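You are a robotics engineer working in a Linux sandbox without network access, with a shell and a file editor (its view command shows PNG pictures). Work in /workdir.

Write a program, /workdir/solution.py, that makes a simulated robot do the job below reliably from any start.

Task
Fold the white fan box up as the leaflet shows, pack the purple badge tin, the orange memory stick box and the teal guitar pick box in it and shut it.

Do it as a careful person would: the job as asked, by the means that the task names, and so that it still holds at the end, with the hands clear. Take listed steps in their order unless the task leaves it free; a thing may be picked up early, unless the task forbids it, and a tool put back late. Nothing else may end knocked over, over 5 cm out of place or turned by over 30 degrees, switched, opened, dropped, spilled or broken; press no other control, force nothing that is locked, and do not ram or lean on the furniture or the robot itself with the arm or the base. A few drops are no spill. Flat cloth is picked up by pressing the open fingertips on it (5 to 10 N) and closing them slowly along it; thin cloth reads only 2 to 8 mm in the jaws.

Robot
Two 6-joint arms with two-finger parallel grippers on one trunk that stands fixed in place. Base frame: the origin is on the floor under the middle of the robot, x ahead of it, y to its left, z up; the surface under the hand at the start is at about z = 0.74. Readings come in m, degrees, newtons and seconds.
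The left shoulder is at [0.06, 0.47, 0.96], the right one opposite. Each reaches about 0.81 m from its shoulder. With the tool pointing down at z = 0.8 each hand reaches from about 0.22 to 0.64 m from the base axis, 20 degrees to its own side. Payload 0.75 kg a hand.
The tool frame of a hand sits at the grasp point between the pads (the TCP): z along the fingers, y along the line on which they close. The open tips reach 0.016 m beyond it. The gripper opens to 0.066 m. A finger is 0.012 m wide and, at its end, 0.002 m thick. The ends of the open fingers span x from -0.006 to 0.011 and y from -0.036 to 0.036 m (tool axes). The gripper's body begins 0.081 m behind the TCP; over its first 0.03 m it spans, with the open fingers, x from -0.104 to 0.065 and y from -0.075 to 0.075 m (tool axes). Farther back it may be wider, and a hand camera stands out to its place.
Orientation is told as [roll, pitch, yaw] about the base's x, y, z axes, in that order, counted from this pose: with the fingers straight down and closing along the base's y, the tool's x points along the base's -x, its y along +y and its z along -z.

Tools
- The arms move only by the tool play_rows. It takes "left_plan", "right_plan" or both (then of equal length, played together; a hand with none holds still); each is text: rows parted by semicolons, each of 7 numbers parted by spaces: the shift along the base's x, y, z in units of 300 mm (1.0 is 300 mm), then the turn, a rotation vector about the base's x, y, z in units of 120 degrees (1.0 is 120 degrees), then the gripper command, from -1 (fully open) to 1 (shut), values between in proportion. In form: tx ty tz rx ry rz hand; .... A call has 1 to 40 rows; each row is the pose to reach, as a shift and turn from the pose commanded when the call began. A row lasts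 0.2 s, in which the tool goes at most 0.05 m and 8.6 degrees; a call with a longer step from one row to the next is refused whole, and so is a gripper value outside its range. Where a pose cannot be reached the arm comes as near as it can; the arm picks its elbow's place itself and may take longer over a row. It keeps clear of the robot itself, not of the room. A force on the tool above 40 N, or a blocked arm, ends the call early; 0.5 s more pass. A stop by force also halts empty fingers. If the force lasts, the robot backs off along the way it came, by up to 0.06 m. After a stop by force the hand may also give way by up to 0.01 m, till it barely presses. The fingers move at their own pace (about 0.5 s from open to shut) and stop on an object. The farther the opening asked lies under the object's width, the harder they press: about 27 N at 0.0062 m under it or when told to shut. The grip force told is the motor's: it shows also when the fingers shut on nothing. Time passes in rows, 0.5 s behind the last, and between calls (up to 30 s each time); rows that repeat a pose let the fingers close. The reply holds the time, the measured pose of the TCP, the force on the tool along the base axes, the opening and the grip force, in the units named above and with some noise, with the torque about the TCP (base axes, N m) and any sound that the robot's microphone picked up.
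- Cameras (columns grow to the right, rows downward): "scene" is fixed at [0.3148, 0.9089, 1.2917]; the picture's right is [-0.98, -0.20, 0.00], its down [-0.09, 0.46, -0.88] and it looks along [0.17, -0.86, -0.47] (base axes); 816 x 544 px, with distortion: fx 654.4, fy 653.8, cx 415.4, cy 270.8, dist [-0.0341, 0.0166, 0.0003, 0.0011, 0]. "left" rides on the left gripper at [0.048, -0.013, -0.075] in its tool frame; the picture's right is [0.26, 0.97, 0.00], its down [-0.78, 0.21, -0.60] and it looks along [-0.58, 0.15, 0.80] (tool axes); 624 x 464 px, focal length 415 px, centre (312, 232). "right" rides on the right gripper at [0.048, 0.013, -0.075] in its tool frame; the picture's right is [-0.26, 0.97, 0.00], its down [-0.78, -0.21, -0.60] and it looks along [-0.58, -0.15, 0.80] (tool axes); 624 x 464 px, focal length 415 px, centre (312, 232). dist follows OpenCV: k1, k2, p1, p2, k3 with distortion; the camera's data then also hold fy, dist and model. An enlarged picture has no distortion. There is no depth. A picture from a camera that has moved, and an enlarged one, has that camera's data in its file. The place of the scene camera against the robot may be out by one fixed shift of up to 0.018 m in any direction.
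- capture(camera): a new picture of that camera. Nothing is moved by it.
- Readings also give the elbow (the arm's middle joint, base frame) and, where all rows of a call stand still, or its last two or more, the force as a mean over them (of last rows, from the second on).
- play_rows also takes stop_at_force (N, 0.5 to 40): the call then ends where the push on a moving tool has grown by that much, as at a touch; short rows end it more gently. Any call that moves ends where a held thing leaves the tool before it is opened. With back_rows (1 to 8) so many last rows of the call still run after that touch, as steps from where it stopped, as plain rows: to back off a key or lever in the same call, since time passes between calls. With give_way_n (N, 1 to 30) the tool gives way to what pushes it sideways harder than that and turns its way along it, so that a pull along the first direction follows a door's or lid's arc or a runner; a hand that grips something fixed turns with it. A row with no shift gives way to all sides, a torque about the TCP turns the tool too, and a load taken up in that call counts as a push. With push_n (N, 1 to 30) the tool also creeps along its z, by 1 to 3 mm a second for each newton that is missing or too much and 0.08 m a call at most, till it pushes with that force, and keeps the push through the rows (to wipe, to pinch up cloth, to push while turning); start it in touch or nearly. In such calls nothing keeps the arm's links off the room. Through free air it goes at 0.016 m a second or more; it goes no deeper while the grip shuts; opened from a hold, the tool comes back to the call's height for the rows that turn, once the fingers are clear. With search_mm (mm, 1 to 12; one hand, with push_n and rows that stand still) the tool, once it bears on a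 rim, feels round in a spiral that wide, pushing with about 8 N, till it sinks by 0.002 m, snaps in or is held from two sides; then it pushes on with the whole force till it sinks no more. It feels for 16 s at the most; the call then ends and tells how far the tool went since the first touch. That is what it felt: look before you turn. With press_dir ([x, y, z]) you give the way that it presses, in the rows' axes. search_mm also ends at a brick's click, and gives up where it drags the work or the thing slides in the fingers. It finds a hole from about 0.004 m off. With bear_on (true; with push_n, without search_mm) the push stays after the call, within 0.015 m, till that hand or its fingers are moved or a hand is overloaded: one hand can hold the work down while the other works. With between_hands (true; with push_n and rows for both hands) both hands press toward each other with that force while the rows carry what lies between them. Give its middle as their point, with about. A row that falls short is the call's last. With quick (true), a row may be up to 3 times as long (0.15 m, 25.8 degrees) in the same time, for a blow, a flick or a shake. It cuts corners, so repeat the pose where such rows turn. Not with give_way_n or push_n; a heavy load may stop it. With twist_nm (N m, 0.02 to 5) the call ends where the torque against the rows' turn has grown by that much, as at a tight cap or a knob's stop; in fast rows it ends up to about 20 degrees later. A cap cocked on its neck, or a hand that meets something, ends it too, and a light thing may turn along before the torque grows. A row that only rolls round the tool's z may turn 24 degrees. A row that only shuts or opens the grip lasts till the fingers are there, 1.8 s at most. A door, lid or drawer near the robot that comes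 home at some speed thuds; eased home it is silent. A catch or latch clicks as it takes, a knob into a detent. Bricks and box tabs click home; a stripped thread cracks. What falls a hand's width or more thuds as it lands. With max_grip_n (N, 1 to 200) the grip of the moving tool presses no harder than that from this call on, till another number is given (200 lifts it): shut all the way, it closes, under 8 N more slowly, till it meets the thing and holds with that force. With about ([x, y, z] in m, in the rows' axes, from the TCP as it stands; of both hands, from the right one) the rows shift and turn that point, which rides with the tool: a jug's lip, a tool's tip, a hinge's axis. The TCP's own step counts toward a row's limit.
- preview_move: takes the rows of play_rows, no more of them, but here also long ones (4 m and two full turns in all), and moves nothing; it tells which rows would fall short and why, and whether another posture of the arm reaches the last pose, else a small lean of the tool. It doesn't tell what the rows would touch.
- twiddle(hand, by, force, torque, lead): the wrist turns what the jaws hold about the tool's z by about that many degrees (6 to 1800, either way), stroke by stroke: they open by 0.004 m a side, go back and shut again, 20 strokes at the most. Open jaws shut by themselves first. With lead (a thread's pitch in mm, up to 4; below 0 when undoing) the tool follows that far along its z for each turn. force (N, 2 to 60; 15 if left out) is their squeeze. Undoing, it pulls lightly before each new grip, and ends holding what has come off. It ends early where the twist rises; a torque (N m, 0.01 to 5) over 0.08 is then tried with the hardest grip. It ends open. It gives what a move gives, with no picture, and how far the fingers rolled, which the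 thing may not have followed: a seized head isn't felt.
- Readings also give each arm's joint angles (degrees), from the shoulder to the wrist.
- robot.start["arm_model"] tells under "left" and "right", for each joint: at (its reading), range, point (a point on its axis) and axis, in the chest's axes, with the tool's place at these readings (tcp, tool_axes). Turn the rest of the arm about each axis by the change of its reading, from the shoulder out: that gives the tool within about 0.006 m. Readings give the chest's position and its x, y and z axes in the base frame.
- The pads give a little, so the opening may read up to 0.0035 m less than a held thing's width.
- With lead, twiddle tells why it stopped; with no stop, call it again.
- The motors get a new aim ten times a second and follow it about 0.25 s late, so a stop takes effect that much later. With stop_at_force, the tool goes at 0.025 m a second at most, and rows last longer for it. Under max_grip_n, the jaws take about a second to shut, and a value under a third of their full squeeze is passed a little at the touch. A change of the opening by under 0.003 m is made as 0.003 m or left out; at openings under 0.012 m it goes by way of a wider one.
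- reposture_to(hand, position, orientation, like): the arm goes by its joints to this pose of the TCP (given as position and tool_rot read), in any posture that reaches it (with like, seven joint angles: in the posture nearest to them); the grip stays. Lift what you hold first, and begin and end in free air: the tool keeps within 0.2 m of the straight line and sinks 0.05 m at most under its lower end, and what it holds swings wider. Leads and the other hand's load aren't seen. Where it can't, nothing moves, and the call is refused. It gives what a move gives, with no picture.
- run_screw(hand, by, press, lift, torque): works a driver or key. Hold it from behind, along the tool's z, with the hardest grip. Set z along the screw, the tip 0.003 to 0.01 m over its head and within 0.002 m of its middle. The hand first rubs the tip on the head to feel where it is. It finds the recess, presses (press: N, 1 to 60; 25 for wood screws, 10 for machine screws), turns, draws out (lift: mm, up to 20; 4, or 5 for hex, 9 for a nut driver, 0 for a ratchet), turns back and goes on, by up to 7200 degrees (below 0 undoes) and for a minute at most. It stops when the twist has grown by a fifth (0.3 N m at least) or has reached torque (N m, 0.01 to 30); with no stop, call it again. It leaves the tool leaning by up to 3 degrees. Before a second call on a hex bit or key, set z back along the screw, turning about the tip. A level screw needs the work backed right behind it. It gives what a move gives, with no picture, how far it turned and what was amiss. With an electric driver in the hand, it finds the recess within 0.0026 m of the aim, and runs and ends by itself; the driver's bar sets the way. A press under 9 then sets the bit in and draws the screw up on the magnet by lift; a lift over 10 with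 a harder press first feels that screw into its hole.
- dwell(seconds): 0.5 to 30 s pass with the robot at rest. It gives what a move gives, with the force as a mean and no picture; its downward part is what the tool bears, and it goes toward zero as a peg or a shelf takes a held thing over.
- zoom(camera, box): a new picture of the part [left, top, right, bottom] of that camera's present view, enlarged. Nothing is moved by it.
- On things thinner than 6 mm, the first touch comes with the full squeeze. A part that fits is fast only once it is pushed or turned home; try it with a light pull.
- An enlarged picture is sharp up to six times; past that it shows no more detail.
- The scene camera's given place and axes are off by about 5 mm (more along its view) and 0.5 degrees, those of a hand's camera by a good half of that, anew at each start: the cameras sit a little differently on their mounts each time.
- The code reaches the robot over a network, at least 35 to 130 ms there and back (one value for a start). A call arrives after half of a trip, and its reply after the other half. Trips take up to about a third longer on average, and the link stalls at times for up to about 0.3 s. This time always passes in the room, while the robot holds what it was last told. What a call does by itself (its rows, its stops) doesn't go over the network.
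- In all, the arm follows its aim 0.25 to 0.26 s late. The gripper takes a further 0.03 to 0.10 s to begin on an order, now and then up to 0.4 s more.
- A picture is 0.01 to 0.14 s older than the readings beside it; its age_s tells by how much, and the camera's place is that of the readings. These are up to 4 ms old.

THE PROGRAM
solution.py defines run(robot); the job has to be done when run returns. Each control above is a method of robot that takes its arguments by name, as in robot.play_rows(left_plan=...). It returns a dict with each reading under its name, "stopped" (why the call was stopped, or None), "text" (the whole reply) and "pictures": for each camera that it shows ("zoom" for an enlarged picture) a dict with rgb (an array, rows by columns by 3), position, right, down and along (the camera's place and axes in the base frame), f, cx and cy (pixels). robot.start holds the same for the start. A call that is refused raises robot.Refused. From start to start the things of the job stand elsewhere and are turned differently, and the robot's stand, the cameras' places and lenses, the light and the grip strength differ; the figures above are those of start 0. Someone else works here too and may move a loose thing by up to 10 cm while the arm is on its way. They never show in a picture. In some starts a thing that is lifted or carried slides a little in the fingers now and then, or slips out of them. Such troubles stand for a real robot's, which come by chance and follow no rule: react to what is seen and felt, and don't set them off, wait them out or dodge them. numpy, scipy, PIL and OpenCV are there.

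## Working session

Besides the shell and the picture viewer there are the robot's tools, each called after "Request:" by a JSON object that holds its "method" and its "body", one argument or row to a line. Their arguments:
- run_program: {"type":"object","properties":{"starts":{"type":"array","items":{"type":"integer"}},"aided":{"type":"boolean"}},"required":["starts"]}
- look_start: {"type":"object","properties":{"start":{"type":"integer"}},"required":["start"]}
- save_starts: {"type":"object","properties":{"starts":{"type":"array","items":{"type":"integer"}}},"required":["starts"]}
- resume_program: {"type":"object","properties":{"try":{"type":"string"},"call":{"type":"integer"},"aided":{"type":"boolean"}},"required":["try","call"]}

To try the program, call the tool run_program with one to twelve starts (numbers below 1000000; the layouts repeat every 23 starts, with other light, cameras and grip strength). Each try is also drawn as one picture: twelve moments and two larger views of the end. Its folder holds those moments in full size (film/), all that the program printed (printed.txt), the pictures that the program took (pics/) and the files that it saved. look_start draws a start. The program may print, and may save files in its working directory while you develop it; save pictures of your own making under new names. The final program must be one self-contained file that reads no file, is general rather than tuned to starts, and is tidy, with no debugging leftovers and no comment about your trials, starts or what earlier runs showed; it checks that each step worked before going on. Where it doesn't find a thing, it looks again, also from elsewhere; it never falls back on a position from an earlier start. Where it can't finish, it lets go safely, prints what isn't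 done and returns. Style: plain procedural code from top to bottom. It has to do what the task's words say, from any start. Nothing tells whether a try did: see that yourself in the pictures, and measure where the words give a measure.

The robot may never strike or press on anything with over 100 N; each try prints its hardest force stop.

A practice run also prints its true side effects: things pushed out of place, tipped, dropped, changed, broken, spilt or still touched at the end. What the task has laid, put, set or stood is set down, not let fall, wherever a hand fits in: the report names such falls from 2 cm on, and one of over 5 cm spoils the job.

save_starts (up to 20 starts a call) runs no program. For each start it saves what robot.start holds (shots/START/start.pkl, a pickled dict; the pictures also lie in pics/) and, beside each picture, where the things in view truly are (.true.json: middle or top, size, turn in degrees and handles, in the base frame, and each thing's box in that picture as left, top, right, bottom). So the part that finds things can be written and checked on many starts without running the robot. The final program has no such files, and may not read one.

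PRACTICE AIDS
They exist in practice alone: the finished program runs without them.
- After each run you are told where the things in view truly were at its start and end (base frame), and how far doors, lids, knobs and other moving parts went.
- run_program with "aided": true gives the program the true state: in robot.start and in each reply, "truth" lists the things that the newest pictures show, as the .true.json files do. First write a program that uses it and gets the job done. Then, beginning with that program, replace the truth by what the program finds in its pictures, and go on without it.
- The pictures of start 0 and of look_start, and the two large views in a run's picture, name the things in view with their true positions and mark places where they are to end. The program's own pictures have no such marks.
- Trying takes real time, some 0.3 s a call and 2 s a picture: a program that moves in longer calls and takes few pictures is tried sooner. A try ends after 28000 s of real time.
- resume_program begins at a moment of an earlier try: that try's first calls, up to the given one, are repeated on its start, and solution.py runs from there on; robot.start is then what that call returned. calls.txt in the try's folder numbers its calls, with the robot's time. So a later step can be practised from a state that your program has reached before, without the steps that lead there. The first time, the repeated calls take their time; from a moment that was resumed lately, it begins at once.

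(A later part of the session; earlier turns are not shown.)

Request:
{"method": "resume_program", "body": {
  "try": "099_start39",
  "call": 361,
  "aided": true
}}

```text
start 39: the program ran to its end; ended at 690 s after 80 calls; force stops 2, the hardest at 49 N; side effects: none; picture: runs/102_start39/film.png
truly, at the start (base frame, m): white fan box middle [0.381, 0.279, 0.741], turned -87.0 degrees; purple badge tin middle [0.368, -0.126, 0.758], turned 33.0 degrees; white fan box inside top [0.382, 0.279, 0.743], turned -87.0 degrees; orange memory stick box middle [0.358, -0.046, 0.757], turned 14.0 degrees; teal guitar pick box middle [0.316, 0.021, 0.757], turned 30.0 degrees; brown goods board middle [0.349, -0.05, 0.744], turned 21.0 degrees; white fan box front wall middle [0.289, 0.274, 0.741], turned to -0.0 degrees (shut 90.0, open 0.0); white fan box back wall middle [0.472, 0.285, 0.741], turned to -0.0 degrees (shut 90.0, open 0.0); white fan box right side middle [0.387, 0.17, 0.741], turned to 0.0 degrees (shut 90.0, open 0.0); white fan box wall top middle [0.263, 0.272, 0.741], turned to -0.0 degrees (shut 90.0, open 0.0); white fan box left side middle [0.374, 0.388, 0.741], turned to 0.0 degrees (shut 90.0, open 0.0); white fan box right front ear middle [0.293, 0.165, 0.741], turned to -0.0 degrees (shut 90.0, open 0.0); white fan box inner wall middle [0.238, 0.271, 0.741], turned to 0.0 degrees (shut 90.0, open 0.0); white fan box right back ear middle [0.478, 0.176, 0.741], turned to 0.0 degrees (shut 90.0, open 0.0); white fan box left front ear middle [0.28, 0.382, 0.741], turned to -0.0 degrees (shut 90.0, open 0.0); white fan box left back ear middle [0.465, 0.394, 0.741], turned to 0.0 degrees (shut 90.0, open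 0.0)
truly, at the end (base frame, m): white fan box middle [0.34, 0.366, 0.742], turned -111.0 degrees; purple badge tin middle [0.366, -0.126, 0.758], turned 35.0 degrees; white fan box inside top [0.341, 0.365, 0.743], turned -111.0 degrees; orange memory stick box middle [0.355, -0.046, 0.757], turned 15.0 degrees; teal guitar pick box middle [0.311, 0.02, 0.757], turned 31.0 degrees; white fan box right side middle [0.309, 0.285, 0.764], turned to 88.9 degrees (shut 90.0, open 0.0); white fan box wall top middle [0.278, 0.389, 0.787], turned to 81.1 degrees (shut 90.0, open 0.0); white fan box right back ear middle [0.382, 0.284, 0.764], turned to 82.4 degrees (shut 90.0, open 0.0); white fan box inner wall middle [0.282, 0.388, 0.765], turned to 97.9 degrees (shut 90.0, open 0.0); white fan box front wall middle [0.275, 0.391, 0.764], turned to 89.4 degrees (shut 90.0, open 0.0); white fan box back wall middle [0.426, 0.333, 0.742], turned to -0.0 degrees (shut 90.0, open 0.0); white fan box left front ear middle [0.299, 0.444, 0.765], turned to 89.6 degrees (shut 90.0, open 0.0); white fan box left back ear middle [0.426, 0.399, 0.764], turned to 81.9 degrees (shut 90.0, open 0.0); white fan box left side middle [0.371, 0.447, 0.764], turned to 88.9 degrees (shut 90.0, open 0.0); white fan box right lid wing middle [0.474, 0.209, 0.742], turned to 0.0 degrees (shut 90.0, open 0.0); white fan box lid middle [0.506, 0.303, 0.741], turned to 0.0 degrees (shut 90.0, open 0.0)
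truly, parts that move: white fan box front wall turns from 90 (shut) to 0 (open) degrees: -0 at the start, -0 to 95.1 on the way, 89.4 at the end; white fan box back wall turns from 90 (shut) to 0 (open) degrees: -0 at the start, -0.4 to 0.6 on the way, -0 at the end; white fan box right side turns from 90 (shut) to 0 (open) degrees: 0 at the start, 0 to 88.9 on the way, 88.9 at the end; white fan box wall top turns from 90 (shut) to 0 (open) degrees: -0 at the start, -0 to 83.5 on the way, 81.1 at the end; white fan box left side turns from 90 (shut) to 0 (open) degrees: 0 at the start, 0 to 88.9 on the way, 88.9 at the end; white fan box right front ear turns from 90 (shut) to 0 (open) degrees: -0 at the start, -0 to 134.7 on the way, 89.6 at the end; white fan box inner wall turns from 90 (shut) to 0 (open) degrees: 0 at the start, 0 to 121.6 on the way, 97.9 at the end; white fan box right back ear turns from 90 (shut) to 0 (open) degrees: 0 at the start, 0 to 82.5 on the way, 82.4 at the end
4 feR=135 F=95 T=42 I=40 @[6 -2] | tip [-36 -61 51] err [1 -11 10] F [6 -8 24] gap 26/4N
ENDED stopped in row 8 (left hand): the force on the tool passed its limit a
F=94 T=39 I=47 : roll rm23 t579 feL=118 feR=118 F=94 T=39 @[6 -2] | tip [-60 -62 53] err [0 0 0] F [3 -0 5] gap 23/0N
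  mt 0.75/1 sv 0.74 [49.] F=52 |pe -7 3 -1.0 TRUE I=48(56) T=26(31)
  lk 82 first 20 last 82 F=54 T=27 I=44 |pe -7 3 -1.0 TRUE I=48(44)
hold rm3 t596 I=48 @[4 -11] | tip [-5 250 11] err [-3 -6 8] F [-1 -5 25] gap 27/0N
r0.26/5 MOVED
  mt 0.73/2 sv 0.67 [53.] F=52 |pe -6 9 -0.8 TRUE I=48(45)
r0.60/7 F=89 T=35 I=58 : roll rm25 t609 feR=93 F=89 T=35 I=58 @[6 -3] | tip [-36 -57 54] err [1 1 -1] F [-6 -5 -1] gap 23/0N
F=91 T=30 I=56 : roll rm25 t611 feL=95 feR=95 F=91 I=56 @[6 -3] | tip [-36 -51 55] err [2 1 -1] F [6 -0 7] gap 25/2N
F=91 T=29 I=73 : roll rm25 t612 feL=94 feR=94 F=91 I=73 @[6 -3] | tip [-36 -51 51] err [1 -1 9] F [4 -4 19] gap 26/4N
ENDED stopped in row 7 (left hand): the force on the tool passed its limit a
F=87 T=37 I=74 : roll rm25 t614 F=87 T=37 I=74 @[3 -3] | tip [-40 -53 50] err [0 0 0] F [5 1 4] gap 23/0N
  mt 0.80/3 sv 0.74 [23.] F=52 |pe -8 3 -0.5 TRUE I=49(57) T=26(31)
  lk 83 first 18 last 83 F=51 T=30 I=52 |pe -8 3 -0.5 TRUE I=49(52) T=26(30)
hold rm2 t630 @[6 -10] | tip [-3 252 11] err [-1 -4 8] F [0 0 22] gap 27/0N
r0.63/6 F=91 T=38 I=61 : roll rm23 t637 feL=95 feR=95 F=91 T=38 I=61 @[8 -4] | tip [-37 -55 52] err [1 3 -1] F [-6 -5 1] gap 23/1N
F=91 T=31 I=56 : roll rm23 t638 feL=94 feR=94 F=91 @[8 -4] | tip [-36 -51 55] err [1 -0 -1] F [5 -2 6] gap 27/2N
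ENDED stopped in row 3 (left hand): the held thing left the tool; the comman
F=89 T=44 I=89 : roll rm23 t641 feL=91 feR=91 F=89 T=44 I=89 @[7 -3] | tip [-35 -50 39] err [2 -0 -2] F [-4 -5 4] gap 26/2N
F=91 T=50 I=104 : roll rm23 t643 feL=92 feR=92 F=91 T=50 I=104 @[7 -3] | tip [-38 -47 20] err [-1 1 2] F [-2 -1 7] gap 24/3N
F=91 T=58 I=122 : shut t646 sL=88 feL=90 feR=90 F=91 T=58 I=122 @[7 -3] | tip [-38 -62 21] err [-1 0 1] F [0 -0 1] gap 8/23N
hauled t661 @[-5 -4] | tip [-37 -68 21] err [-3 3 1] F [-6 -3 10] gap 8/22N
r0.76/1 top rm8 gap 26 t671 @[-5 -3] | tip [61 -63 50] err [-0 -1 1] F [1 -3 27] gap 0/18N
TEXT heard: click, click
1.9 2.0 2.0 2.1 F=90 T=84 I=97 : seated True t675 T=84 I=97 @[-5 -4] | tip [61 -63 47] err [0 -1 -1] F [1 -1 24] gap 0/17N
hauled t684 T=83 I=98 @[2 -10] TILT 1 | tip [-38 -69 21] err [0 1 1] F [-1 4 0] gap 8/24N
  mt 0.81/5 sv 0.81 []  |pe 1 7 -0.5 TRUE T=81(87) I=98(93)
```

```bash
cd /workdir && ls dev src && diff dev/src_099/d_fold.py src/d_fold.py; wc -l src/*.py
```

```text
dev:
all0.png
b_card_083.py
ba.py
ba2.py
base.py
bs.py
build.py
card.py
cmdfit.py
dry.py
e1.py
e10.py
e11.py
e12.py
e13.py
e14.py
e15.py
e16.py
e17.py
e18.py
e19.py
e2.py
e20.py
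e21.py
e3.py
e4.py
e5.py
e6.py
e7.py
e8.py
e9.py
ed.py
eq.py
final.py
fits.pkl
fix1.py
fix2.py
fix3.py
fix4.py
fix5.py
fr.py
fr2.py
leaf.png
ledge.py
lib.py
lint.py
m1.py
m2.py
m3.py
m4.py
mont.py
o.txt
old_fold.py
old_fold2.py
ov.py
rect.png
rect.py
src_063
src_076
src_086
src_090
src_091
src_096
src_098
src_099
sum.py
t.py
t1.py
t10.py
t2.py
t3.py
t4.py
t5.py
t6.py
t7.py
t8.py
t9.py
tidy1.py
top.py
v.png
v1.png

src:
a_arm.py
b_card.py
c_cal.py
d_fold.py
e_goods.py
f_job.py
z_dev.py
7a8,9
> WALL_ROLLED, WALL_SPRUNG = dict(front=90, top=87, inner=93), dict(front=50, top=32, inner=57)
> LID_SHUT, LID_SPRUNG = dict(back=89, lid=87, tuck=92), dict(back=47, lid=42, tuck=65)
260,261c262,263
<     up by the inner wall's root; then, with the outer finger backing the wall, it folds the inner wall over and slides
<     down inside."""
---
>     up by the inner wall's root; then, with the outer finger backing the wall, it steps farther out on the inner wall,
>     folds it over and slides down inside."""
267,268c269,271
<         (-.0135, .048, -39), (-.0145, .045, -37), (-.0155, .041, -32), (-.017, .036, -24),
<         (-.0185, .03, -14), (-.02, .024, -4), (-.021, .018, 5))]
---
>         (-.013, .057, -40), (-.016, .059, -40), (-.0175, .059, -40), (-.0175, .056, -40),
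>         (-.0175, .048, -39), (-.018, .045, -37), (-.0185, .041, -32),
>         (-.019, .036, -24), (-.0195, .03, -14), (-.0205, .024, -4), (-.021, .018, 5))]
286c289
<     for steps, inwards, down in ((raising[1:], 2, 2), (rolling[:3], 1, 6), (rolling[3:], 1, 2)):
---
>     for steps, inwards, down in ((raising[1:], 2, 2), (rolling[:4], 3, 0), (rolling[4:7], 2, 6), (rolling[7:], 1, 2)):
290c293
<             move(h, [aim(h) @ pose([0, 0, -.08])], .026, step=.015)
---
>             move(h, [aim(h) @ pose([0, 0, -.08])], .029, step=.015)
330c333
<     height, seated = tool('right')[2, 3], False
---
>     height, seated = tool('right')[2, 3], STATE['clicked']
335c338
<             seated |= 'click' in STATE['reply']['text'] or height - tool('right')[2, 3] > .002
---
>             seated |= STATE['clicked'] or height - tool('right')[2, 3] > .002
449c452,456
< def insist(h, push):
---
> def too_high(h):
>     return tool(h)[2, 3] - aim(h)[2, 3]
> 
> 
> def insist(h, push, most):
452,453c459
<         high = tool(h)[2, 3] - aim(h)[2, 3]
<         if high < .0012 or push[2] < -12:
---
>         if too_high(h) < .0012 or -push[2] > most:
455c461
<         push = push - 600 * min(high, .005) * UP
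---
>         push = push - 600 * min(too_high(h), .005) * UP
478c484
<     push = insist('left', push)
---
>     push = insist('left', push, 12)
487,493c493,514
<     lids = np.r_[np.linspace(63, 79, 8), 79]
<     tips = [on_lid(90, lid, np.interp(lid, (75, 79), (.023, .016)), np.interp(lid, (70, 79), (108, 102)))
<             for lid in lids]
<     play({'left': path('left', frame, [from_behind(lid, side) for lid in lids]),
<           'right': path('right', front_frame, [from_front(*p) for p in tips])}, push={'left': push, 'right': 3 * back})
<     push = insist('left', push)
<     say('in', 'right'); say('%.1f' % push[2], 'left', tip())  # DEV
---
> 
>     def guide(lids, deeper):
>         tips = [on_lid(90, lid, np.interp(lid, (75, 79), (.023, .016)), np.interp(lid, (70, 79), (108, 102)))
>                 + [np.interp(lid, (63, 69), (0, deeper)), 0] for lid in lids]
>         play({'left': path('left', frame, [from_behind(lid, side) for lid in lids]),
>               'right': path('right', front_frame, [from_front(*p) for p in tips])},
>              push={'left': push, 'right': 3 * back})
> 
>     # If the lid does not come down, the tuck stands on the front wall: ease the lid and push the tuck farther in.
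>     for deeper in (.0025, .0055, .0085):
>         deeper += STATE.get('bias', 0)  # DEV
>         guide(np.r_[np.linspace(63, 79, 8), 79], deeper)
>         harder = insist('left', push, 7)  # DEV+
>         say('in', 'right'); say('%.1f' % harder[2], 'left', tip())  # DEV
>         if too_high('left') < .003:
>             break
>         guide(np.r_[np.linspace(77, 63, 6), 63], deeper)
>     else:
>         follow('right', front_frame, [from_front(x, .08) for x in (-.14, -.165)] + [from_front(-.165, .12)])
>         BOX['angles'].update(LID_SPRUNG)
>         follow('left', frame, raising_plan(side)[::-1])
>         return
500c521
<     BOX['angles'].update(back=89, lid=87, tuck=92)
---
>     BOX['angles'].update(LID_SHUT)
504c525
<     """Press the lid home near its front edge."""
---
>     """Press the lid home near its front edge. False if the fingers do not meet it there."""
511a533
>     height, borne = apply(inv(BOX['pose']) @ tool('left'), TIP * UP)[2], force('left')[2]
512a535
>     return height < .054 and (height > .0445 or borne > 11)
   426 src/a_arm.py
   409 src/b_card.py
   236 src/c_cal.py
   537 src/d_fold.py
   232 src/e_goods.py
   290 src/f_job.py
    86 src/z_dev.py
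  2216 total
```

```bash
cd /workdir && cat src/d_fold.py
```

```text
# ---------------------------------------------------------------- folding

# For each flap that is pinched up: the panel whose edge the outer finger takes, and where (u, v in mm)
EDGES = {'sideL': ('sideL', -131.7, 0), 'sideR': ('sideR', 131.7, 0),
         'wingL': ('wingL', -119.2, 0), 'wingR': ('wingR', 119.2, 0),
         'inner': ('inner', 0, -164.3), 'front': ('top', 0, -121), 'tuck': ('tuck', 0, 278.7)}
HELD_BY_FRONT = ('sideL', 'sideR', 'front_earL', 'front_earR')
WALL_ROLLED, WALL_SPRUNG = dict(front=90, top=87, inner=93), dict(front=50, top=32, inner=57)
LID_SHUT, LID_SPRUNG = dict(back=89, lid=87, tuck=92), dict(back=47, lid=42, tuck=65)
ROLL_LINE = -.035  # where along the box the left hand rolls the front wall
LID_LINE = -.025  # where along the box both hands work on the lid


def crease_frame(name, along=0.0):
    """On the underside of the parent panel at a crease: x towards the flap, y along the crease, z to the inside."""
    parent, point, axis, _, _ = PANELS[name]
    y = -np.r_[axis, 0.0]
    flat = pose(np.r_[point, 0] / 1000 + np.abs(y) * along, np.column_stack([np.cross(y, UP), y, UP]))
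    return BOX['pose'] @ panel_poses({**BOX['angles'], 'top': 0})[parent] @ flat


def across(x, z, lean, gap, side, finger=-1):
    """Tool pose in a crease frame, closing across the crease and leaning inwards, with the tip of the inner (-1)
    or outer (1) finger at x, z."""
    closing = np.array([cos(lean), 0, sin(lean)])
    R = axes([sin(lean), 0, -cos(lean)], side * closing)
    return pose(np.array([x, 0, z]) - finger * closing * gap / 2 - R @ [.0025, 0, TIP], R)


def path(h, frame, steps):
    """A plan through (pose in the frame, opening) steps."""
    plan = []
    for T, gap in steps:
        plan += line(h, [frame @ T], gap, .012, 7.5, plan[-1][0] if plan else None)
    return plan


def follow(h, frame, steps, **options):
    return play({h: path(h, frame, steps)}, **options)


def flap_gap(angle, length, anchor, lean):
    """Opening at which the outer finger touches a flap at this angle while the inner tip stands on its anchor."""
    turn = angle - lean
    to_hinge = np.array([anchor, -THICK / 2])
    if turn > 90:
        return (THICK / 2 + to_hinge @ [sin(angle), -cos(angle)]) / sin(turn)
    edge = to_hinge + length * np.array([cos(angle), sin(angle)]) + THICK / 2 * np.array([sin(angle), -cos(angle)])
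    return edge @ [cos(lean), sin(lean)] - .09 * max(edge @ [-sin(lean), cos(lean)], 0)


def pinch_plan(start, goal, length, anchor, most):
    """A list of (flap angle, lean, opening) for a pinch whose inner tip stands this far from the crease."""
    first = -2.5 if start < 8 else 0
    angles = np.linspace(start, goal, int((goal - start) / 4) + 2)
    leans = np.linspace(first, most, 200)
    steps, lean = [], first
    for a in angles:
        # The edge keeps its place on the pad while it is lifted by friction; later it slides on the leaning finger.
        up_pad = length * sin(a - leans) - anchor * sin(leans)
        held = length * sin(start - first) - anchor * sin(first)
        lean = max(lean, leans[np.abs(up_pad - held).argmin()] if a < 90 else 0, most * np.clip((a - 70) / 45, -1, 1))
        if lean >= most and a - lean < 47 and steps and steps[-1][1] >= most:
            break
        gap = flap_gap(a, length, anchor, lean)
        if a - lean > 90 and (anchor * cos(lean) < length * cos(180 - a + lean) + .002
                              or anchor * sin(lean) / sin(a - lean) < .016):
            break
        steps.append((a, lean, gap))
    return [s for i, s in enumerate(steps) if s[0] < 30 or (len(steps) - i) % 2]


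def flap(name):
    """How steep and how long a flap is, from its crease to the edge that the outer finger takes."""
    panel, u, v = EDGES[name]
    T = inv(crease_frame(name)) @ BOX['pose'] @ panel_poses(BOX['angles'])[panel]
    edge = apply(T, [u / 1000, v / 1000, THICK / 2])
    return np.degrees(np.arctan2(edge[2] - THICK / 2, edge[0])), np.hypot(edge[2] - THICK / 2, edge[0])


def pinch_entry(name):
    """For a flap as it stands: its angle and length, the inner tip's distance from the crease, how much farther out
    the hand has to come down, and from which height."""
    start, length = flap(name)
    anchor = min(OPEN - .006 - length * cos(start), length - .003)
    if name != 'front':
        return start, length, anchor, .003, .02 + length * sin(start)
    x, z = roof_point(*(BOX['angles'][k] for k in ('front', 'top', 'inner')), .0433)
    return start, length, anchor, max(x + .009 - OPEN + anchor, .005), z + .02


def pinch(h, name, goal, along=0.0, most=38):
    """One fingertip holds the card down beside the crease, the other lifts the flap and bends it towards this angle."""
    start, length, anchor, wide, height = pinch_entry(name)
    steps = pinch_plan(start, goal, length, anchor, most)
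    first, (_, lean, last) = steps[0][1], steps[-1]
    frame = crease_frame(name, along)
    stages = (height, first, OPEN), (0, first, OPEN), (0, lean, last)
    i, q = choose(h, [[frame @ across(wide - anchor, z, a, g, side) for z, a, g in stages] for side in (1, -1)])
    side = (1, -1)[i]
    travel(h, q, OPEN)
    refresh(h)
    start, length, anchor, wide, height = pinch_entry(name)
    steps = pinch_plan(start, goal, length, anchor, most)
    first, low = steps[0][1], .011 + max(wide - anchor, 0) * np.tan(np.radians(min(start, 45)))
    way = (wide - anchor, height - .01), (wide - anchor, low), (-anchor, .01)
    follow(h, crease_frame(name, along), [(across(x, z, first, OPEN, side), OPEN) for x, z in way])
    refresh(h)
    frame = crease_frame(name, along)
    tip = lambda: (0, -side * opening(h) / 2, TIP)  # DEV
    push = -(15 if start < 15 else 12 if start < 50 else 10) * UP - 3 * frame[:3, 0]
    follow(h, frame, [(across(-anchor, z, first - .5, OPEN, side), OPEN) for z in (.008, .004, THICK, THICK)],
           push=-8 * UP)
    deep = .011 if start < 50 else .006
    follow(h, frame, [(across(-anchor, THICK, first, steps[0][2], side), steps[0][2] - deep)] * 5,
           max_grip_n=10 if start < 50 else 30, push=push)
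    felt = opening(h), STATE['reply'][h + '_grip_force']  # DEV
    if start < 50 and abs(opening(h) - steps[0][2]) < .007:
        anchor += opening(h) + .001 - steps[0][2]
        steps = pinch_plan(start, goal, length, anchor, most)
    squeeze = deep, .007 if start < 8 else .0045
    way = [(across(-anchor, THICK, lean, gap, side), gap - np.interp(lean, (10, 35), squeeze))
           for _, lean, gap in steps]
    done = follow(h, frame, way[1:] + way[-1:], push=push)
    say('%s %.0f>%.0f rm%.0f an%.0f (%.0f/%.0f)' % (SHORT[name], start, steps[-1][0], STATE['room'], anchor * 1000, felt[0] * 1000, felt[1]), h, tip())  # DEV
    # Ease the flap back to about where it will stay, so that it does not snap off the finger.
    here = inv(frame) @ tool(h)
    lean, x = np.degrees(np.arcsin(here[0, 2])), apply(here, [0, -side * opening(h) / 2, TIP])[0]
    _, eased, gap = next(s for s in steps if s[0] > .6 * (steps[-1][0] - 12) - 8 or s is steps[-1])
    eased, gap = min(eased, lean), max(gap + .002, opening(h))
    way = [(lean + (eased - lean) * t, opening(h) + (gap - opening(h)) * t) for t in np.r_[0, 0, np.linspace(0, 1, 8)]]
    follow(h, frame, [(across(x, THICK, a, g, side), g) for a, g in way], push=-4 * UP * done, despite='stopped')
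    if name == 'front':
        way = (0, THICK, eased), (0, .014, 0), (.012, .02, 0), (.012, .085, 0)
        follow(h, frame, [(across(x + dx, z, a, OPEN, side), OPEN) for dx, z, a in way])
    else:
        move(h, [aim(h) @ pose([0, 0, -back]) for back in (0, 0, .012, .06)], min(opening(h) + .008, OPEN))


def tilt_for(h, point):
    """How far the fingers have to point away from the shoulder to reach a place on the table."""
    return np.interp(np.hypot(*(point - shoulder(h))[:2]), (.53, .62, .7), (0, 18, 40))


def reaching(h, point, tilt=None, spin=0):
    """Tool pose with the fingertips at a point, tilted so that they point away from the shoulder."""
    tilt = tilt_for(h, point) if tilt is None else tilt
    R = rot(UP, heading(point - shoulder(h))) @ rot([0, 1, 0], -tilt) @ rot(UP, spin) @ DOWN
    return pose(point - R @ [.0025, 0, TIP], R)


def drag(h, spot):
    """Draw the flat blank along under the fingertips until the middle of its floor is at this spot."""
    way = [reaching(h, p + THICK * UP) for p in np.linspace(BOX['pose'][:3, 3], spot, 4)]
    _, q = choose(h, [[lifted(way[0], .05)] + way])
    travel(h, q, 0)
    move(h, [lifted(way[0], .012), lifted(way[0], .003)], step=.015)
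    move(h, way[:1] * 3 + way + way[-1:], step=.015, push=-7 * UP + 3 * unit(spot - BOX['pose'][:3, 3]))
    let_go(h)
    BOX['pose'] = pose(spot, BOX['pose'][:3, :3])


def nudged(turn):
    """Where the flat blank gets to when it is turned by a push on a wing."""
    return BOX['pose'] @ turn_about([0, -.105, 0], UP, turn)


def nudge(h, turn, height):
    """Turn the flat blank by pushing a wing's edge with the pad of one finger, this far clear of the table.
    False if the fingertip caught on the table."""
    s = np.sign(turn)

    def at(angle, side):
        edge = nudged(angle) @ pose([s * .1192, .19, height], rot(UP, 90 - 90 * s))
        tilt = tilt_for(h, edge[:3, 3]) * edge[:3, 1] @ unit(edge[:3, 3] - shoulder(h))
        return edge @ pose([0, 0, .004 * abs(sin(tilt))], rot([1, 0, 0], tilt)) @ across(0, 0, -8, OPEN, side, 1)
    angles = np.linspace(-3 * s, turn, 8)
    i, q = choose(h, [[lifted(at(angles[0], side), .06)] + [at(a, side) for a in angles] for side in (1, -1)])
    travel(h, q, OPEN)
    refresh(h)
    way = [at(a, (1, -1)[i]) for a in angles]
    move(h, [lifted(way[0], .012), lifted(way[0], .004)] + way[:1] * 2, step=.012)
    free = move(h, way + way[-1:], step=.008, stop_at_force=24)
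    say('nudge', h)  # DEV
    move(h, [aim(h) @ pose([0, (1, -1)[i] * .004, -.008]), lifted(aim(h), .06)])
    BOX['pose'] = nudged(turn * free)
    return free


def carry(h, goal):
    """Take the box by a side wall and slide it to this pose."""
    start = BOX['pose']
    grips = [pose([s * .0865, 0, .023 + TIP], rot(UP, spin) @ DOWN) for s in (-1, 1) for spin in (90, -90)]
    way = [between(start, goal, t) for t in np.linspace(0, 1, 5)]
    i, q = choose(h, [[lifted(start @ G, .05)] + [T @ G for T in way] for G in grips])
    travel(h, q, .04)
    refresh(h)
    start, G = BOX['pose'], grips[i]
    out = pose([np.sign(G[0, 3]) * .006, 0, 0])
    move(h, [start @ out @ G], .032, step=.015)
    move(h, [start @ G] * 4, 0, max_grip_n=25)
    say('wall', h)  # DEV
    move(h, [between(start, goal, t) @ G for t in np.linspace(0, 1, 5)[1:]], step=.015, turn=5)
    move(h, [goal @ out @ G] * 2, .028)
    move(h, [lifted(aim(h), .06)])
    BOX['pose'] = goal
    say('carried rm%.0f' % STATE['room'], h)  # DEV


def hold_lid():
    """Press the lid's end on the table with the right hand's fingertips, and keep pressing."""
    point = apply(BOX['pose'], [0, .255, THICK])
    for spin in (90, -90):
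        T = reaching('right', point, max(tilt_for('right', point) + 1, 20), spin)
        _, q = choose('right', [[lifted(T, .04), T]])
        if off_bar('right', ik('right', T, q)) > .05:
            break
    travel('right', q, .03)
    move('right', [lifted(T, .008), T], step=.01)
    move('right', [T] * 4, push=-10 * UP)
    say('hold rm%.0f' % STATE['room'], 'right')  # DEV


def let_go(h):
    move(h, [aim(h)] * 2 + [lifted(aim(h), .05)])


def fold_ear(h, name, goal):
    """Take an ear between the fingers and turn it about its crease."""
    parent, point, _, outline, _ = PANELS[name]
    right, back = np.sign(outline[0][0]), np.sign(point[1])

    def at(angle, side, up=0.0):
        ear = BOX['pose'] @ panel_poses({**BOX['angles'], parent: 86, name: angle})[name]
        R = axes([-right, 0, 0], [0, 0, side])
        tips = np.array([right * (.114 + up), point[1] / 1000 + back * .036, THICK / 2])
        return ear @ pose(tips - R @ [.0025, 0, TIP], R)
    start = BOX['angles'][name]
    angles = np.linspace(start, goal, int((goal - start) / 10) + 2)
    i, q = choose(h, [[at(start, side, .04)] + [at(a, side) for a in angles] for side in (1, -1)])
    side = (1, -1)[i]
    travel(h, q, .03, .06)
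    refresh(h)
    move(h, [at(start, side)], step=.012)
    move(h, [at(start, side)] * 3, 0, max_grip_n=200)
    move(h, [at(a, side) for a in angles] + [at(goal, side)], turn=8)
    rest = .6 * (goal - 12)
    move(h, [at(a, side) for a in np.linspace(goal, rest, 6)], turn=8)
    move(h, [at(rest, side)] * 2 + [at(rest, side, .04)], .016)


def roof_point(front, top, inner, down):
    """In the front crease's frame: a point on the outside of the inner wall, this far from its crease."""
    def way(a):
        return np.array([cos(a), sin(a)])
    return (np.array([0, THICK / 2]) + .045 * way(front) + .007 * way(front + top) + down * way(front + top + inner)
            + THICK / 2 * way(front + top + inner - 90))


def roll_plan():
    """Two lists of (inner tip's x, z, lean, opening) in the front crease's frame. The inner fingertip pushes the wall
    up by the inner wall's root; then, with the outer finger backing the wall, it steps farther out on the inner wall,
    folds it over and slides down inside."""
    rest = np.array([BOX['angles'][k] for k in ('front', 'top', 'inner')])
    upright = np.array([89, rest[1] + 7, rest[2] + 7])
    tips = [roof_point(*(rest + (upright - rest) * [t, t ** .3, t ** .3]), .007) for t in np.linspace(0, 1, 8)]
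    raising = [(x, z, -40, .023) for x, z in [tips[0] + [.01, .01]] + tips]
    rolling = [(x, z, lean, (THICK / 2 + .001 - x) / cos(lean)) for x, z, lean in (
        (-.013, .057, -40), (-.016, .059, -40), (-.0175, .059, -40), (-.0175, .056, -40),
        (-.0175, .048, -39), (-.018, .045, -37), (-.0185, .041, -32),
        (-.019, .036, -24), (-.0195, .03, -14), (-.0205, .024, -4), (-.021, .018, 5))]
    return raising, rolling


def roll_front():
    """Roll the front wall over with the left hand, which ends with the double wall clamped between its fingers.
    False if it does not."""
    h, raising, rolling = 'left', *roll_plan()
    x, z, lean, gap = raising[0]
    frame = crease_frame('front', ROLL_LINE)
    stages = [(x + .015, z + .04, lean, gap)] + (raising + rolling)[::2]
    _, q = choose(h, [[frame @ across(*s, 1) for s in stages]])
    travel(h, q, gap)
    refresh(h)
    frame = crease_frame('front', ROLL_LINE)
    tip = lambda: (0, -opening(h) / 2, TIP)  # DEV
    raising, rolling = ([(across(*s, 1), s[3]) for s in steps] for steps in roll_plan())
    follow(h, frame, raising[:1], max_grip_n=200)
    for steps, inwards, down in ((raising[1:], 2, 2), (rolling[:4], 3, 0), (rolling[4:7], 2, 6), (rolling[7:], 1, 2)):
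        done = follow(h, frame, steps, push=-inwards * frame[:3, 0] - down * UP)
        say('roll rm%.0f' % STATE['room'], h, tip())  # DEV
        if not done:
            move(h, [aim(h) @ pose([0, 0, -.08])], .029, step=.015)
            return False
    closing = np.r_[np.linspace(.022, .006, 8), 0, 0]
    follow(h, frame, [(across(.002, .02, 2, max(gap, .01), 1, 1), gap) for gap in closing])
    say('shut', h, tip())  # DEV
    BOX['angles'].update(dict.fromkeys(HELD_BY_FRONT, 89), front=90, top=60, inner=120)
    return .005 < opening(h) < .013


def haul(goals):
    """Slide the box, which the left hand holds, through these poses."""
    BOX['pose'] = BOX['pose'] @ pose([0, apply(inv(BOX['pose']) @ tool('left'), TIP * UP)[1] + .066, 0])
    held = inv(BOX['pose']) @ aim('left')
    way = [BOX['pose']] + goals
    move('left', [between(A, B, t) @ held for A, B in zip(way, way[1:]) for t in np.linspace(0, 1, 5)[1:]],
         step=.015, turn=5)
    BOX['pose'] = pose((tool('left')[:3, 3] - aim('left')[:3, 3]) * [1, 1, 0]) @ goals[-1]
    say('hauled', 'left')  # DEV


def unclamp():
    move('left', [aim('left')] * 3, .03)
    move('left', [aim('left')] * 2 + [lifted(aim('left'), .08)], .06)


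def seat_tabs():
    """The right hand presses on top of the double wall while the left eases and tightens its clamp, till the tabs
    click into their slots. False if they do not."""
    def at(z, spin):
        point = apply(BOX['pose'], [.06, -.064, z])
        return reaching('right', point, tilt_for('right', point) + 3, spin)
    i, q = choose('right', [[at(.11, spin), at(.045, spin)] for spin in (90, -90)])
    spin = (90, -90)[i]
    travel('right', q, OPEN)
    with suppress(Moved):
        refresh('right', .3)
    move('right', [at(z, spin) for z in (.1, .1, .1, .062, .056, .053)], 0, step=.012)
    move('right', [at(.051, spin)] * 4, push=-6 * UP)
    move('right', [at(.0485, spin)] * 4, push=-17 * UP)
    say('top rm%.0f gap %.0f' % (STATE['room'], 1000 * body_gap(joints('left'), joints('right'))), 'right')  # DEV
    height, seated = tool('right')[2, 3], STATE['clicked']
    for _ in range(6):
        last = seated
        for gap in (.013, 0):
            grip('left', gap)
            seated |= STATE['clicked'] or height - tool('right')[2, 3] > .002
            print('%.1f' % (1000 * (height - tool('right')[2, 3])), end=' ')  # DEV
        if last:
            break
    say('seated %s' % seated, 'right')  # DEV
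    let_go('right')
    return seated


def bend_strip(h, anchor=.003):
    """Crease the narrow strip on top of the front wall: one fingertip stands in its crease, the other turns it up."""
    reach, height = roof_point(0, BOX['angles']['top'], BOX['angles']['inner'], .0433) - [.045, 0]
    wide = min(reach + anchor + .012, OPEN)
    frame = crease_frame('top')
    stages = (height + .015, 0, wide), (0, 0, wide), (0, 45, .003)
    i, q = choose(h, [[frame @ across(-anchor, z, lean, gap, side) for z, lean, gap in stages] for side in (1, -1)])
    side = (1, -1)[i]
    tip = lambda: (0, -side * opening(h) / 2, TIP)  # DEV
    travel(h, q, wide)
    refresh(h)
    follow(h, crease_frame('top'), [(across(-anchor - .002, .01, 0, wide, side), wide)])
    refresh(h)
    frame = crease_frame('top')
    push = -13 * UP - 5 * frame[:3, 0]
    follow(h, frame, [(across(-anchor, z, 0, wide, side), wide) for z in (.008, .004, THICK, THICK)], push=-8 * UP)
    closing = np.r_[np.linspace(wide, .012, 12), .012]
    follow(h, frame, [(across(-anchor, THICK, 0, gap, side), gap - .003) for gap in closing], push=push, max_grip_n=18)
    for leans in ((0, 5, 10), (15, 20, 25, 30), (35, 40, 45, 45)):
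        way = [(across(-anchor, THICK, lean, np.interp(lean, (0, 45), (.011, .005)), side), 0) for lean in leans]
        follow(h, frame, way, push=push, max_grip_n=18 if leans[0] < 10 else 200)
    say('strip rm%.0f' % STATE['room'], h, tip())  # DEV
    easing = (45, .008), (45, .008), (38, .014), (30, .02), (20, .026), (10, .032), (5, .036)
    follow(h, frame, [(across(-anchor - .001, THICK, lean, gap, side), gap) for lean, gap in easing],
           push=-4 * UP, despite='stopped')
    move(h, [aim(h)] * 2 + [aim(h) @ pose([0, 0, -.07])])


def from_front(x, z, gap=0):
    """In the back crease's frame: the right hand's pose with its upper fingertip at x, z, and its opening."""
    return across(x, z, 38, gap, -1, 1), gap


def steady():
    """Hold the box with the right hand: one fingertip on top of the front wall, the other before it.
    Returns how the box as the right hand sees it is shifted from where the left hand sees it."""
    way = [from_front(-.1335, z, .008) for z in (.1, .058, .053, .047)]
    _, q = choose('right', [[crease_frame('back', LID_LINE) @ T for T, _ in way]])
    travel('right', q, OPEN)
    known = BOX['pose']
    refresh('right', .3)
    shift, BOX['pose'] = BOX['pose'] @ inv(known), known
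    for _ in range(4):
        frame = shift @ crease_frame('back', LID_LINE)
        grip('right', .008, max_grip_n=200)
        follow('right', frame, way)
        follow('right', frame, way[-1:] * 4, push=-8 * UP + 2 * frame[:3, 0])
        height = apply(inv(frame) @ tool('right'), [0, -opening('right') / 2, TIP])[2]
        say('steady rm%.0f z%.1f sh%s' % (STATE['room'], height * 1000, (1000 * (inv(known) @ shift @ known)[:2, 3]).round()), 'right')  # DEV
        if .0425 < height < .051:
            return shift
        follow('right', frame, [from_front(-.1335, z, .016) for z in (.05, .053, .06, .1)])
        shift = pose(frame[:3, 0] * (.005 if height < .046 else -.005)) @ shift
    raise Moved


def lift_lid():
    """Take the lid up by its tuck, so that it stays raised and a finger gets behind it."""
    h, creases = 'left', ('back', 'lid', 'tuck')
    start = np.array([BOX['angles'][name] for name in creases])
    raised, rest = np.array([62, 26, start[2] - 13]), np.array([26, 12, start[2] - 6])

    def at(angles, side, up=0.0):
        tuck = BOX['pose'] @ panel_poses({**BOX['angles'], **dict(zip(creases, angles))})['tuck']
        return tuck @ pose([.04, .262 + up, THICK / 2], axes([0, -1, 0], [0, 0, side])) @ pose([-.0025, 0, -TIP])
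    way = np.linspace(start, raised, 8)
    i, q = choose(h, [[at(start, side, .04)] + [at(a, side) for a in way] for side in (1, -1)])
    side = (1, -1)[i]
    travel(h, q, .03, .07)
    refresh(h)
    move(h, [at(start, side)], step=.012)
    move(h, [at(start, side)] * 3, 0, max_grip_n=200)
    move(h, [at(a, side) for a in way] + [at(raised, side)], step=.02)
    say('lifted rm%.0f gap %.0f' % (STATE['room'], 1000 * body_gap(joints('left'), joints('right'))), h)  # DEV
    move(h, [at(a, side) for a in np.linspace(raised, rest, 5)], step=.02)
    move(h, [at(rest, side)] * 2 + [at(rest, side, .04)], .024)
    BOX['angles'].update(back=24, lid=8)


def on_lid(back, lid, down, tuck=None):
    """In the back crease's frame: a point on the outside of the lid, or of the tuck, this far from their crease."""
    def way(a):
        return np.array([cos(a), sin(a)])
    corner = np.array([0, THICK / 2]) + .0452 * way(back) + .1281 * way(back + lid)
    slope = back + lid + (tuck or 0)
    return corner + (down if tuck else -down) * way(slope) + THICK / 2 * way(slope - 90)


def from_behind(lid, side, clear=0.0):
    """The left hand's pose and opening with one fingertip on the lid and the other behind the upright back wall."""
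    x, z = on_lid(90, lid, .074)
    return across(x, z, -np.degrees(np.arccos((THICK / 2 + clear - x) / .062)), .062, side), .062


def raising_plan(side):
    """The upper fingertip gets under the lid's end, pushes it upright, slides down and presses the back wall home."""
    tips = []
    for back, lid in np.linspace((BOX['angles']['back'], BOX['angles']['lid']), (66, 24), 5):
        steep = max(back + lid, 60)
        tips.append(on_lid(back, lid, 0) - .02 * np.array([cos(steep), sin(steep)]))
    tips = [tips[0] + [.04, .007], tips[0] + [.008, -.006]] + tips
    tips += [on_lid(68, 24, .05), on_lid(70, 25, .074), on_lid(80, 35, .074)]
    return [(across(*tip, -55, .062, side), .062) for tip in tips] + [from_behind(lid, side, .005) for lid in (44, 50)]


def too_high(h):
    return tool(h)[2, 3] - aim(h)[2, 3]


def insist(h, push, most):
    """Press harder, until the hand is as low as it is meant to be. Returns the push that this takes."""
    for _ in range(4):
        if too_high(h) < .0012 or -push[2] > most:
            break
        push = push - 600 * min(too_high(h), .005) * UP
        move(h, [aim(h)] * 3, push=push)
    return push


def shut_lid(shift):
    """The left hand folds the lid over and backs the rear wall; the right hand leaves the front wall, turns the tuck in
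    and guides it down behind that wall."""
    frame = crease_frame('back', LID_LINE)
    back, front_frame = frame[:3, 0], shift @ frame
    i, q = choose('left', [[frame @ T for T, _ in raising_plan(side) + [from_behind(90, side)]] for side in (1, -1)])
    side = (1, -1)[i]
    tip = lambda: (0, -side * opening('left') / 2, TIP)  # DEV
    travel('left', ik('left', lifted(fk('left', q), .06), q), .062, .16)
    follow('left', frame, raising_plan(side), max_grip_n=200)
    say('lid rm%.0f side %d' % (STATE['room'], side), 'left', tip())  # DEV
    follow('right', front_frame, [from_front(*p) for p in (
        (-.1335, .05, .016), (-.1335, .053, .016), (-.136, .062, .016), (-.14, .064, .016), (-.163, .062, .016),
        (-.163, .06, .016), (-.163, .055, 0), (-.162, .04, 0), (-.16, .037, 0), (-.145, .036, 0))])
    say('off', 'right')  # DEV
    push = -2 * UP - back
    follow('left', frame, [from_behind(lid, side, clear) for lid, clear in ((55, .004), (60, .002), (63, 0), (63, 0))],
           push=push)
    push = insist('left', push, 12)
    say('lid %.1f' % push[2], 'left', tip())  # DEV
    bent = BOX['angles']['tuck']
    x, z = on_lid(90, 63, .023, bent)
    follow('right', front_frame, [from_front(*p) for p in ((-.162, .045), (x - .03, z), (x - .01, z + .01))])
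    say('at tuck', 'right')  # DEV
    follow('right', front_frame, [from_front(*on_lid(90, 63, .023, a)) for a in np.linspace(bent, 108, 7)],
           push=2 * back)
    say('turned', 'right')  # DEV

    def guide(lids, deeper):
        tips = [on_lid(90, lid, np.interp(lid, (75, 79), (.023, .016)), np.interp(lid, (70, 79), (108, 102)))
                + [np.interp(lid, (63, 69), (0, deeper)), 0] for lid in lids]
        play({'left': path('left', frame, [from_behind(lid, side) for lid in lids]),
              'right': path('right', front_frame, [from_front(*p) for p in tips])},
             push={'left': push, 'right': 3 * back})

    # If the lid does not come down, the tuck stands on the front wall: ease the lid and push the tuck farther in.
    for deeper in (.0025, .0055, .0085):
        deeper += STATE.get('bias', 0)  # DEV
        guide(np.r_[np.linspace(63, 79, 8), 79], deeper)
        harder = insist('left', push, 7)  # DEV+
        say('in', 'right'); say('%.1f' % harder[2], 'left', tip())  # DEV
        if too_high('left') < .003:
            break
        guide(np.r_[np.linspace(77, 63, 6), 63], deeper)
    else:
        follow('right', front_frame, [from_front(x, .08) for x in (-.14, -.165)] + [from_front(-.165, .12)])
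        BOX['angles'].update(LID_SPRUNG)
        follow('left', frame, raising_plan(side)[::-1])
        return
    follow('right', front_frame, [from_front(*p) for p in ((-.13, .057), (-.147, .063), (-.16, .1))])
    say('out', 'left', tip())  # DEV
    follow('left', frame, [from_behind(lid, side, .003) for lid in (82, 85, 87, 87)], push=-2 * UP, stop_at_force=18)
    say('down', 'left', tip())  # DEV
    T, gap = from_behind(87, side)
    follow('left', frame, [(pose([x, 0, z]) @ T, gap) for x, z in ((.003, .004), (.01, .015), (.01, .08))])
    BOX['angles'].update(LID_SHUT)


def press_lid():
    """Press the lid home near its front edge. False if the fingers do not meet it there."""
    def at(z, spin):
        return BOX['pose'] @ pose([0, -.04, z + TIP], rot(UP, spin) @ DOWN)
    spins = (0, 180)
    i, q = choose('left', [[at(.1, spin), at(.047, spin)] for spin in spins])
    travel('left', q, .05)
    move('left', [at(z, spins[i]) for z in (.07, .05, .048, .048)], step=.006, push=-5 * UP, stop_at_force=22)
    say('pressed', 'left')  # DEV
    height, borne = apply(inv(BOX['pose']) @ tool('left'), TIP * UP)[2], force('left')[2]
    let_go('left')
    return height < .054 and (height > .0445 or borne > 11)
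```

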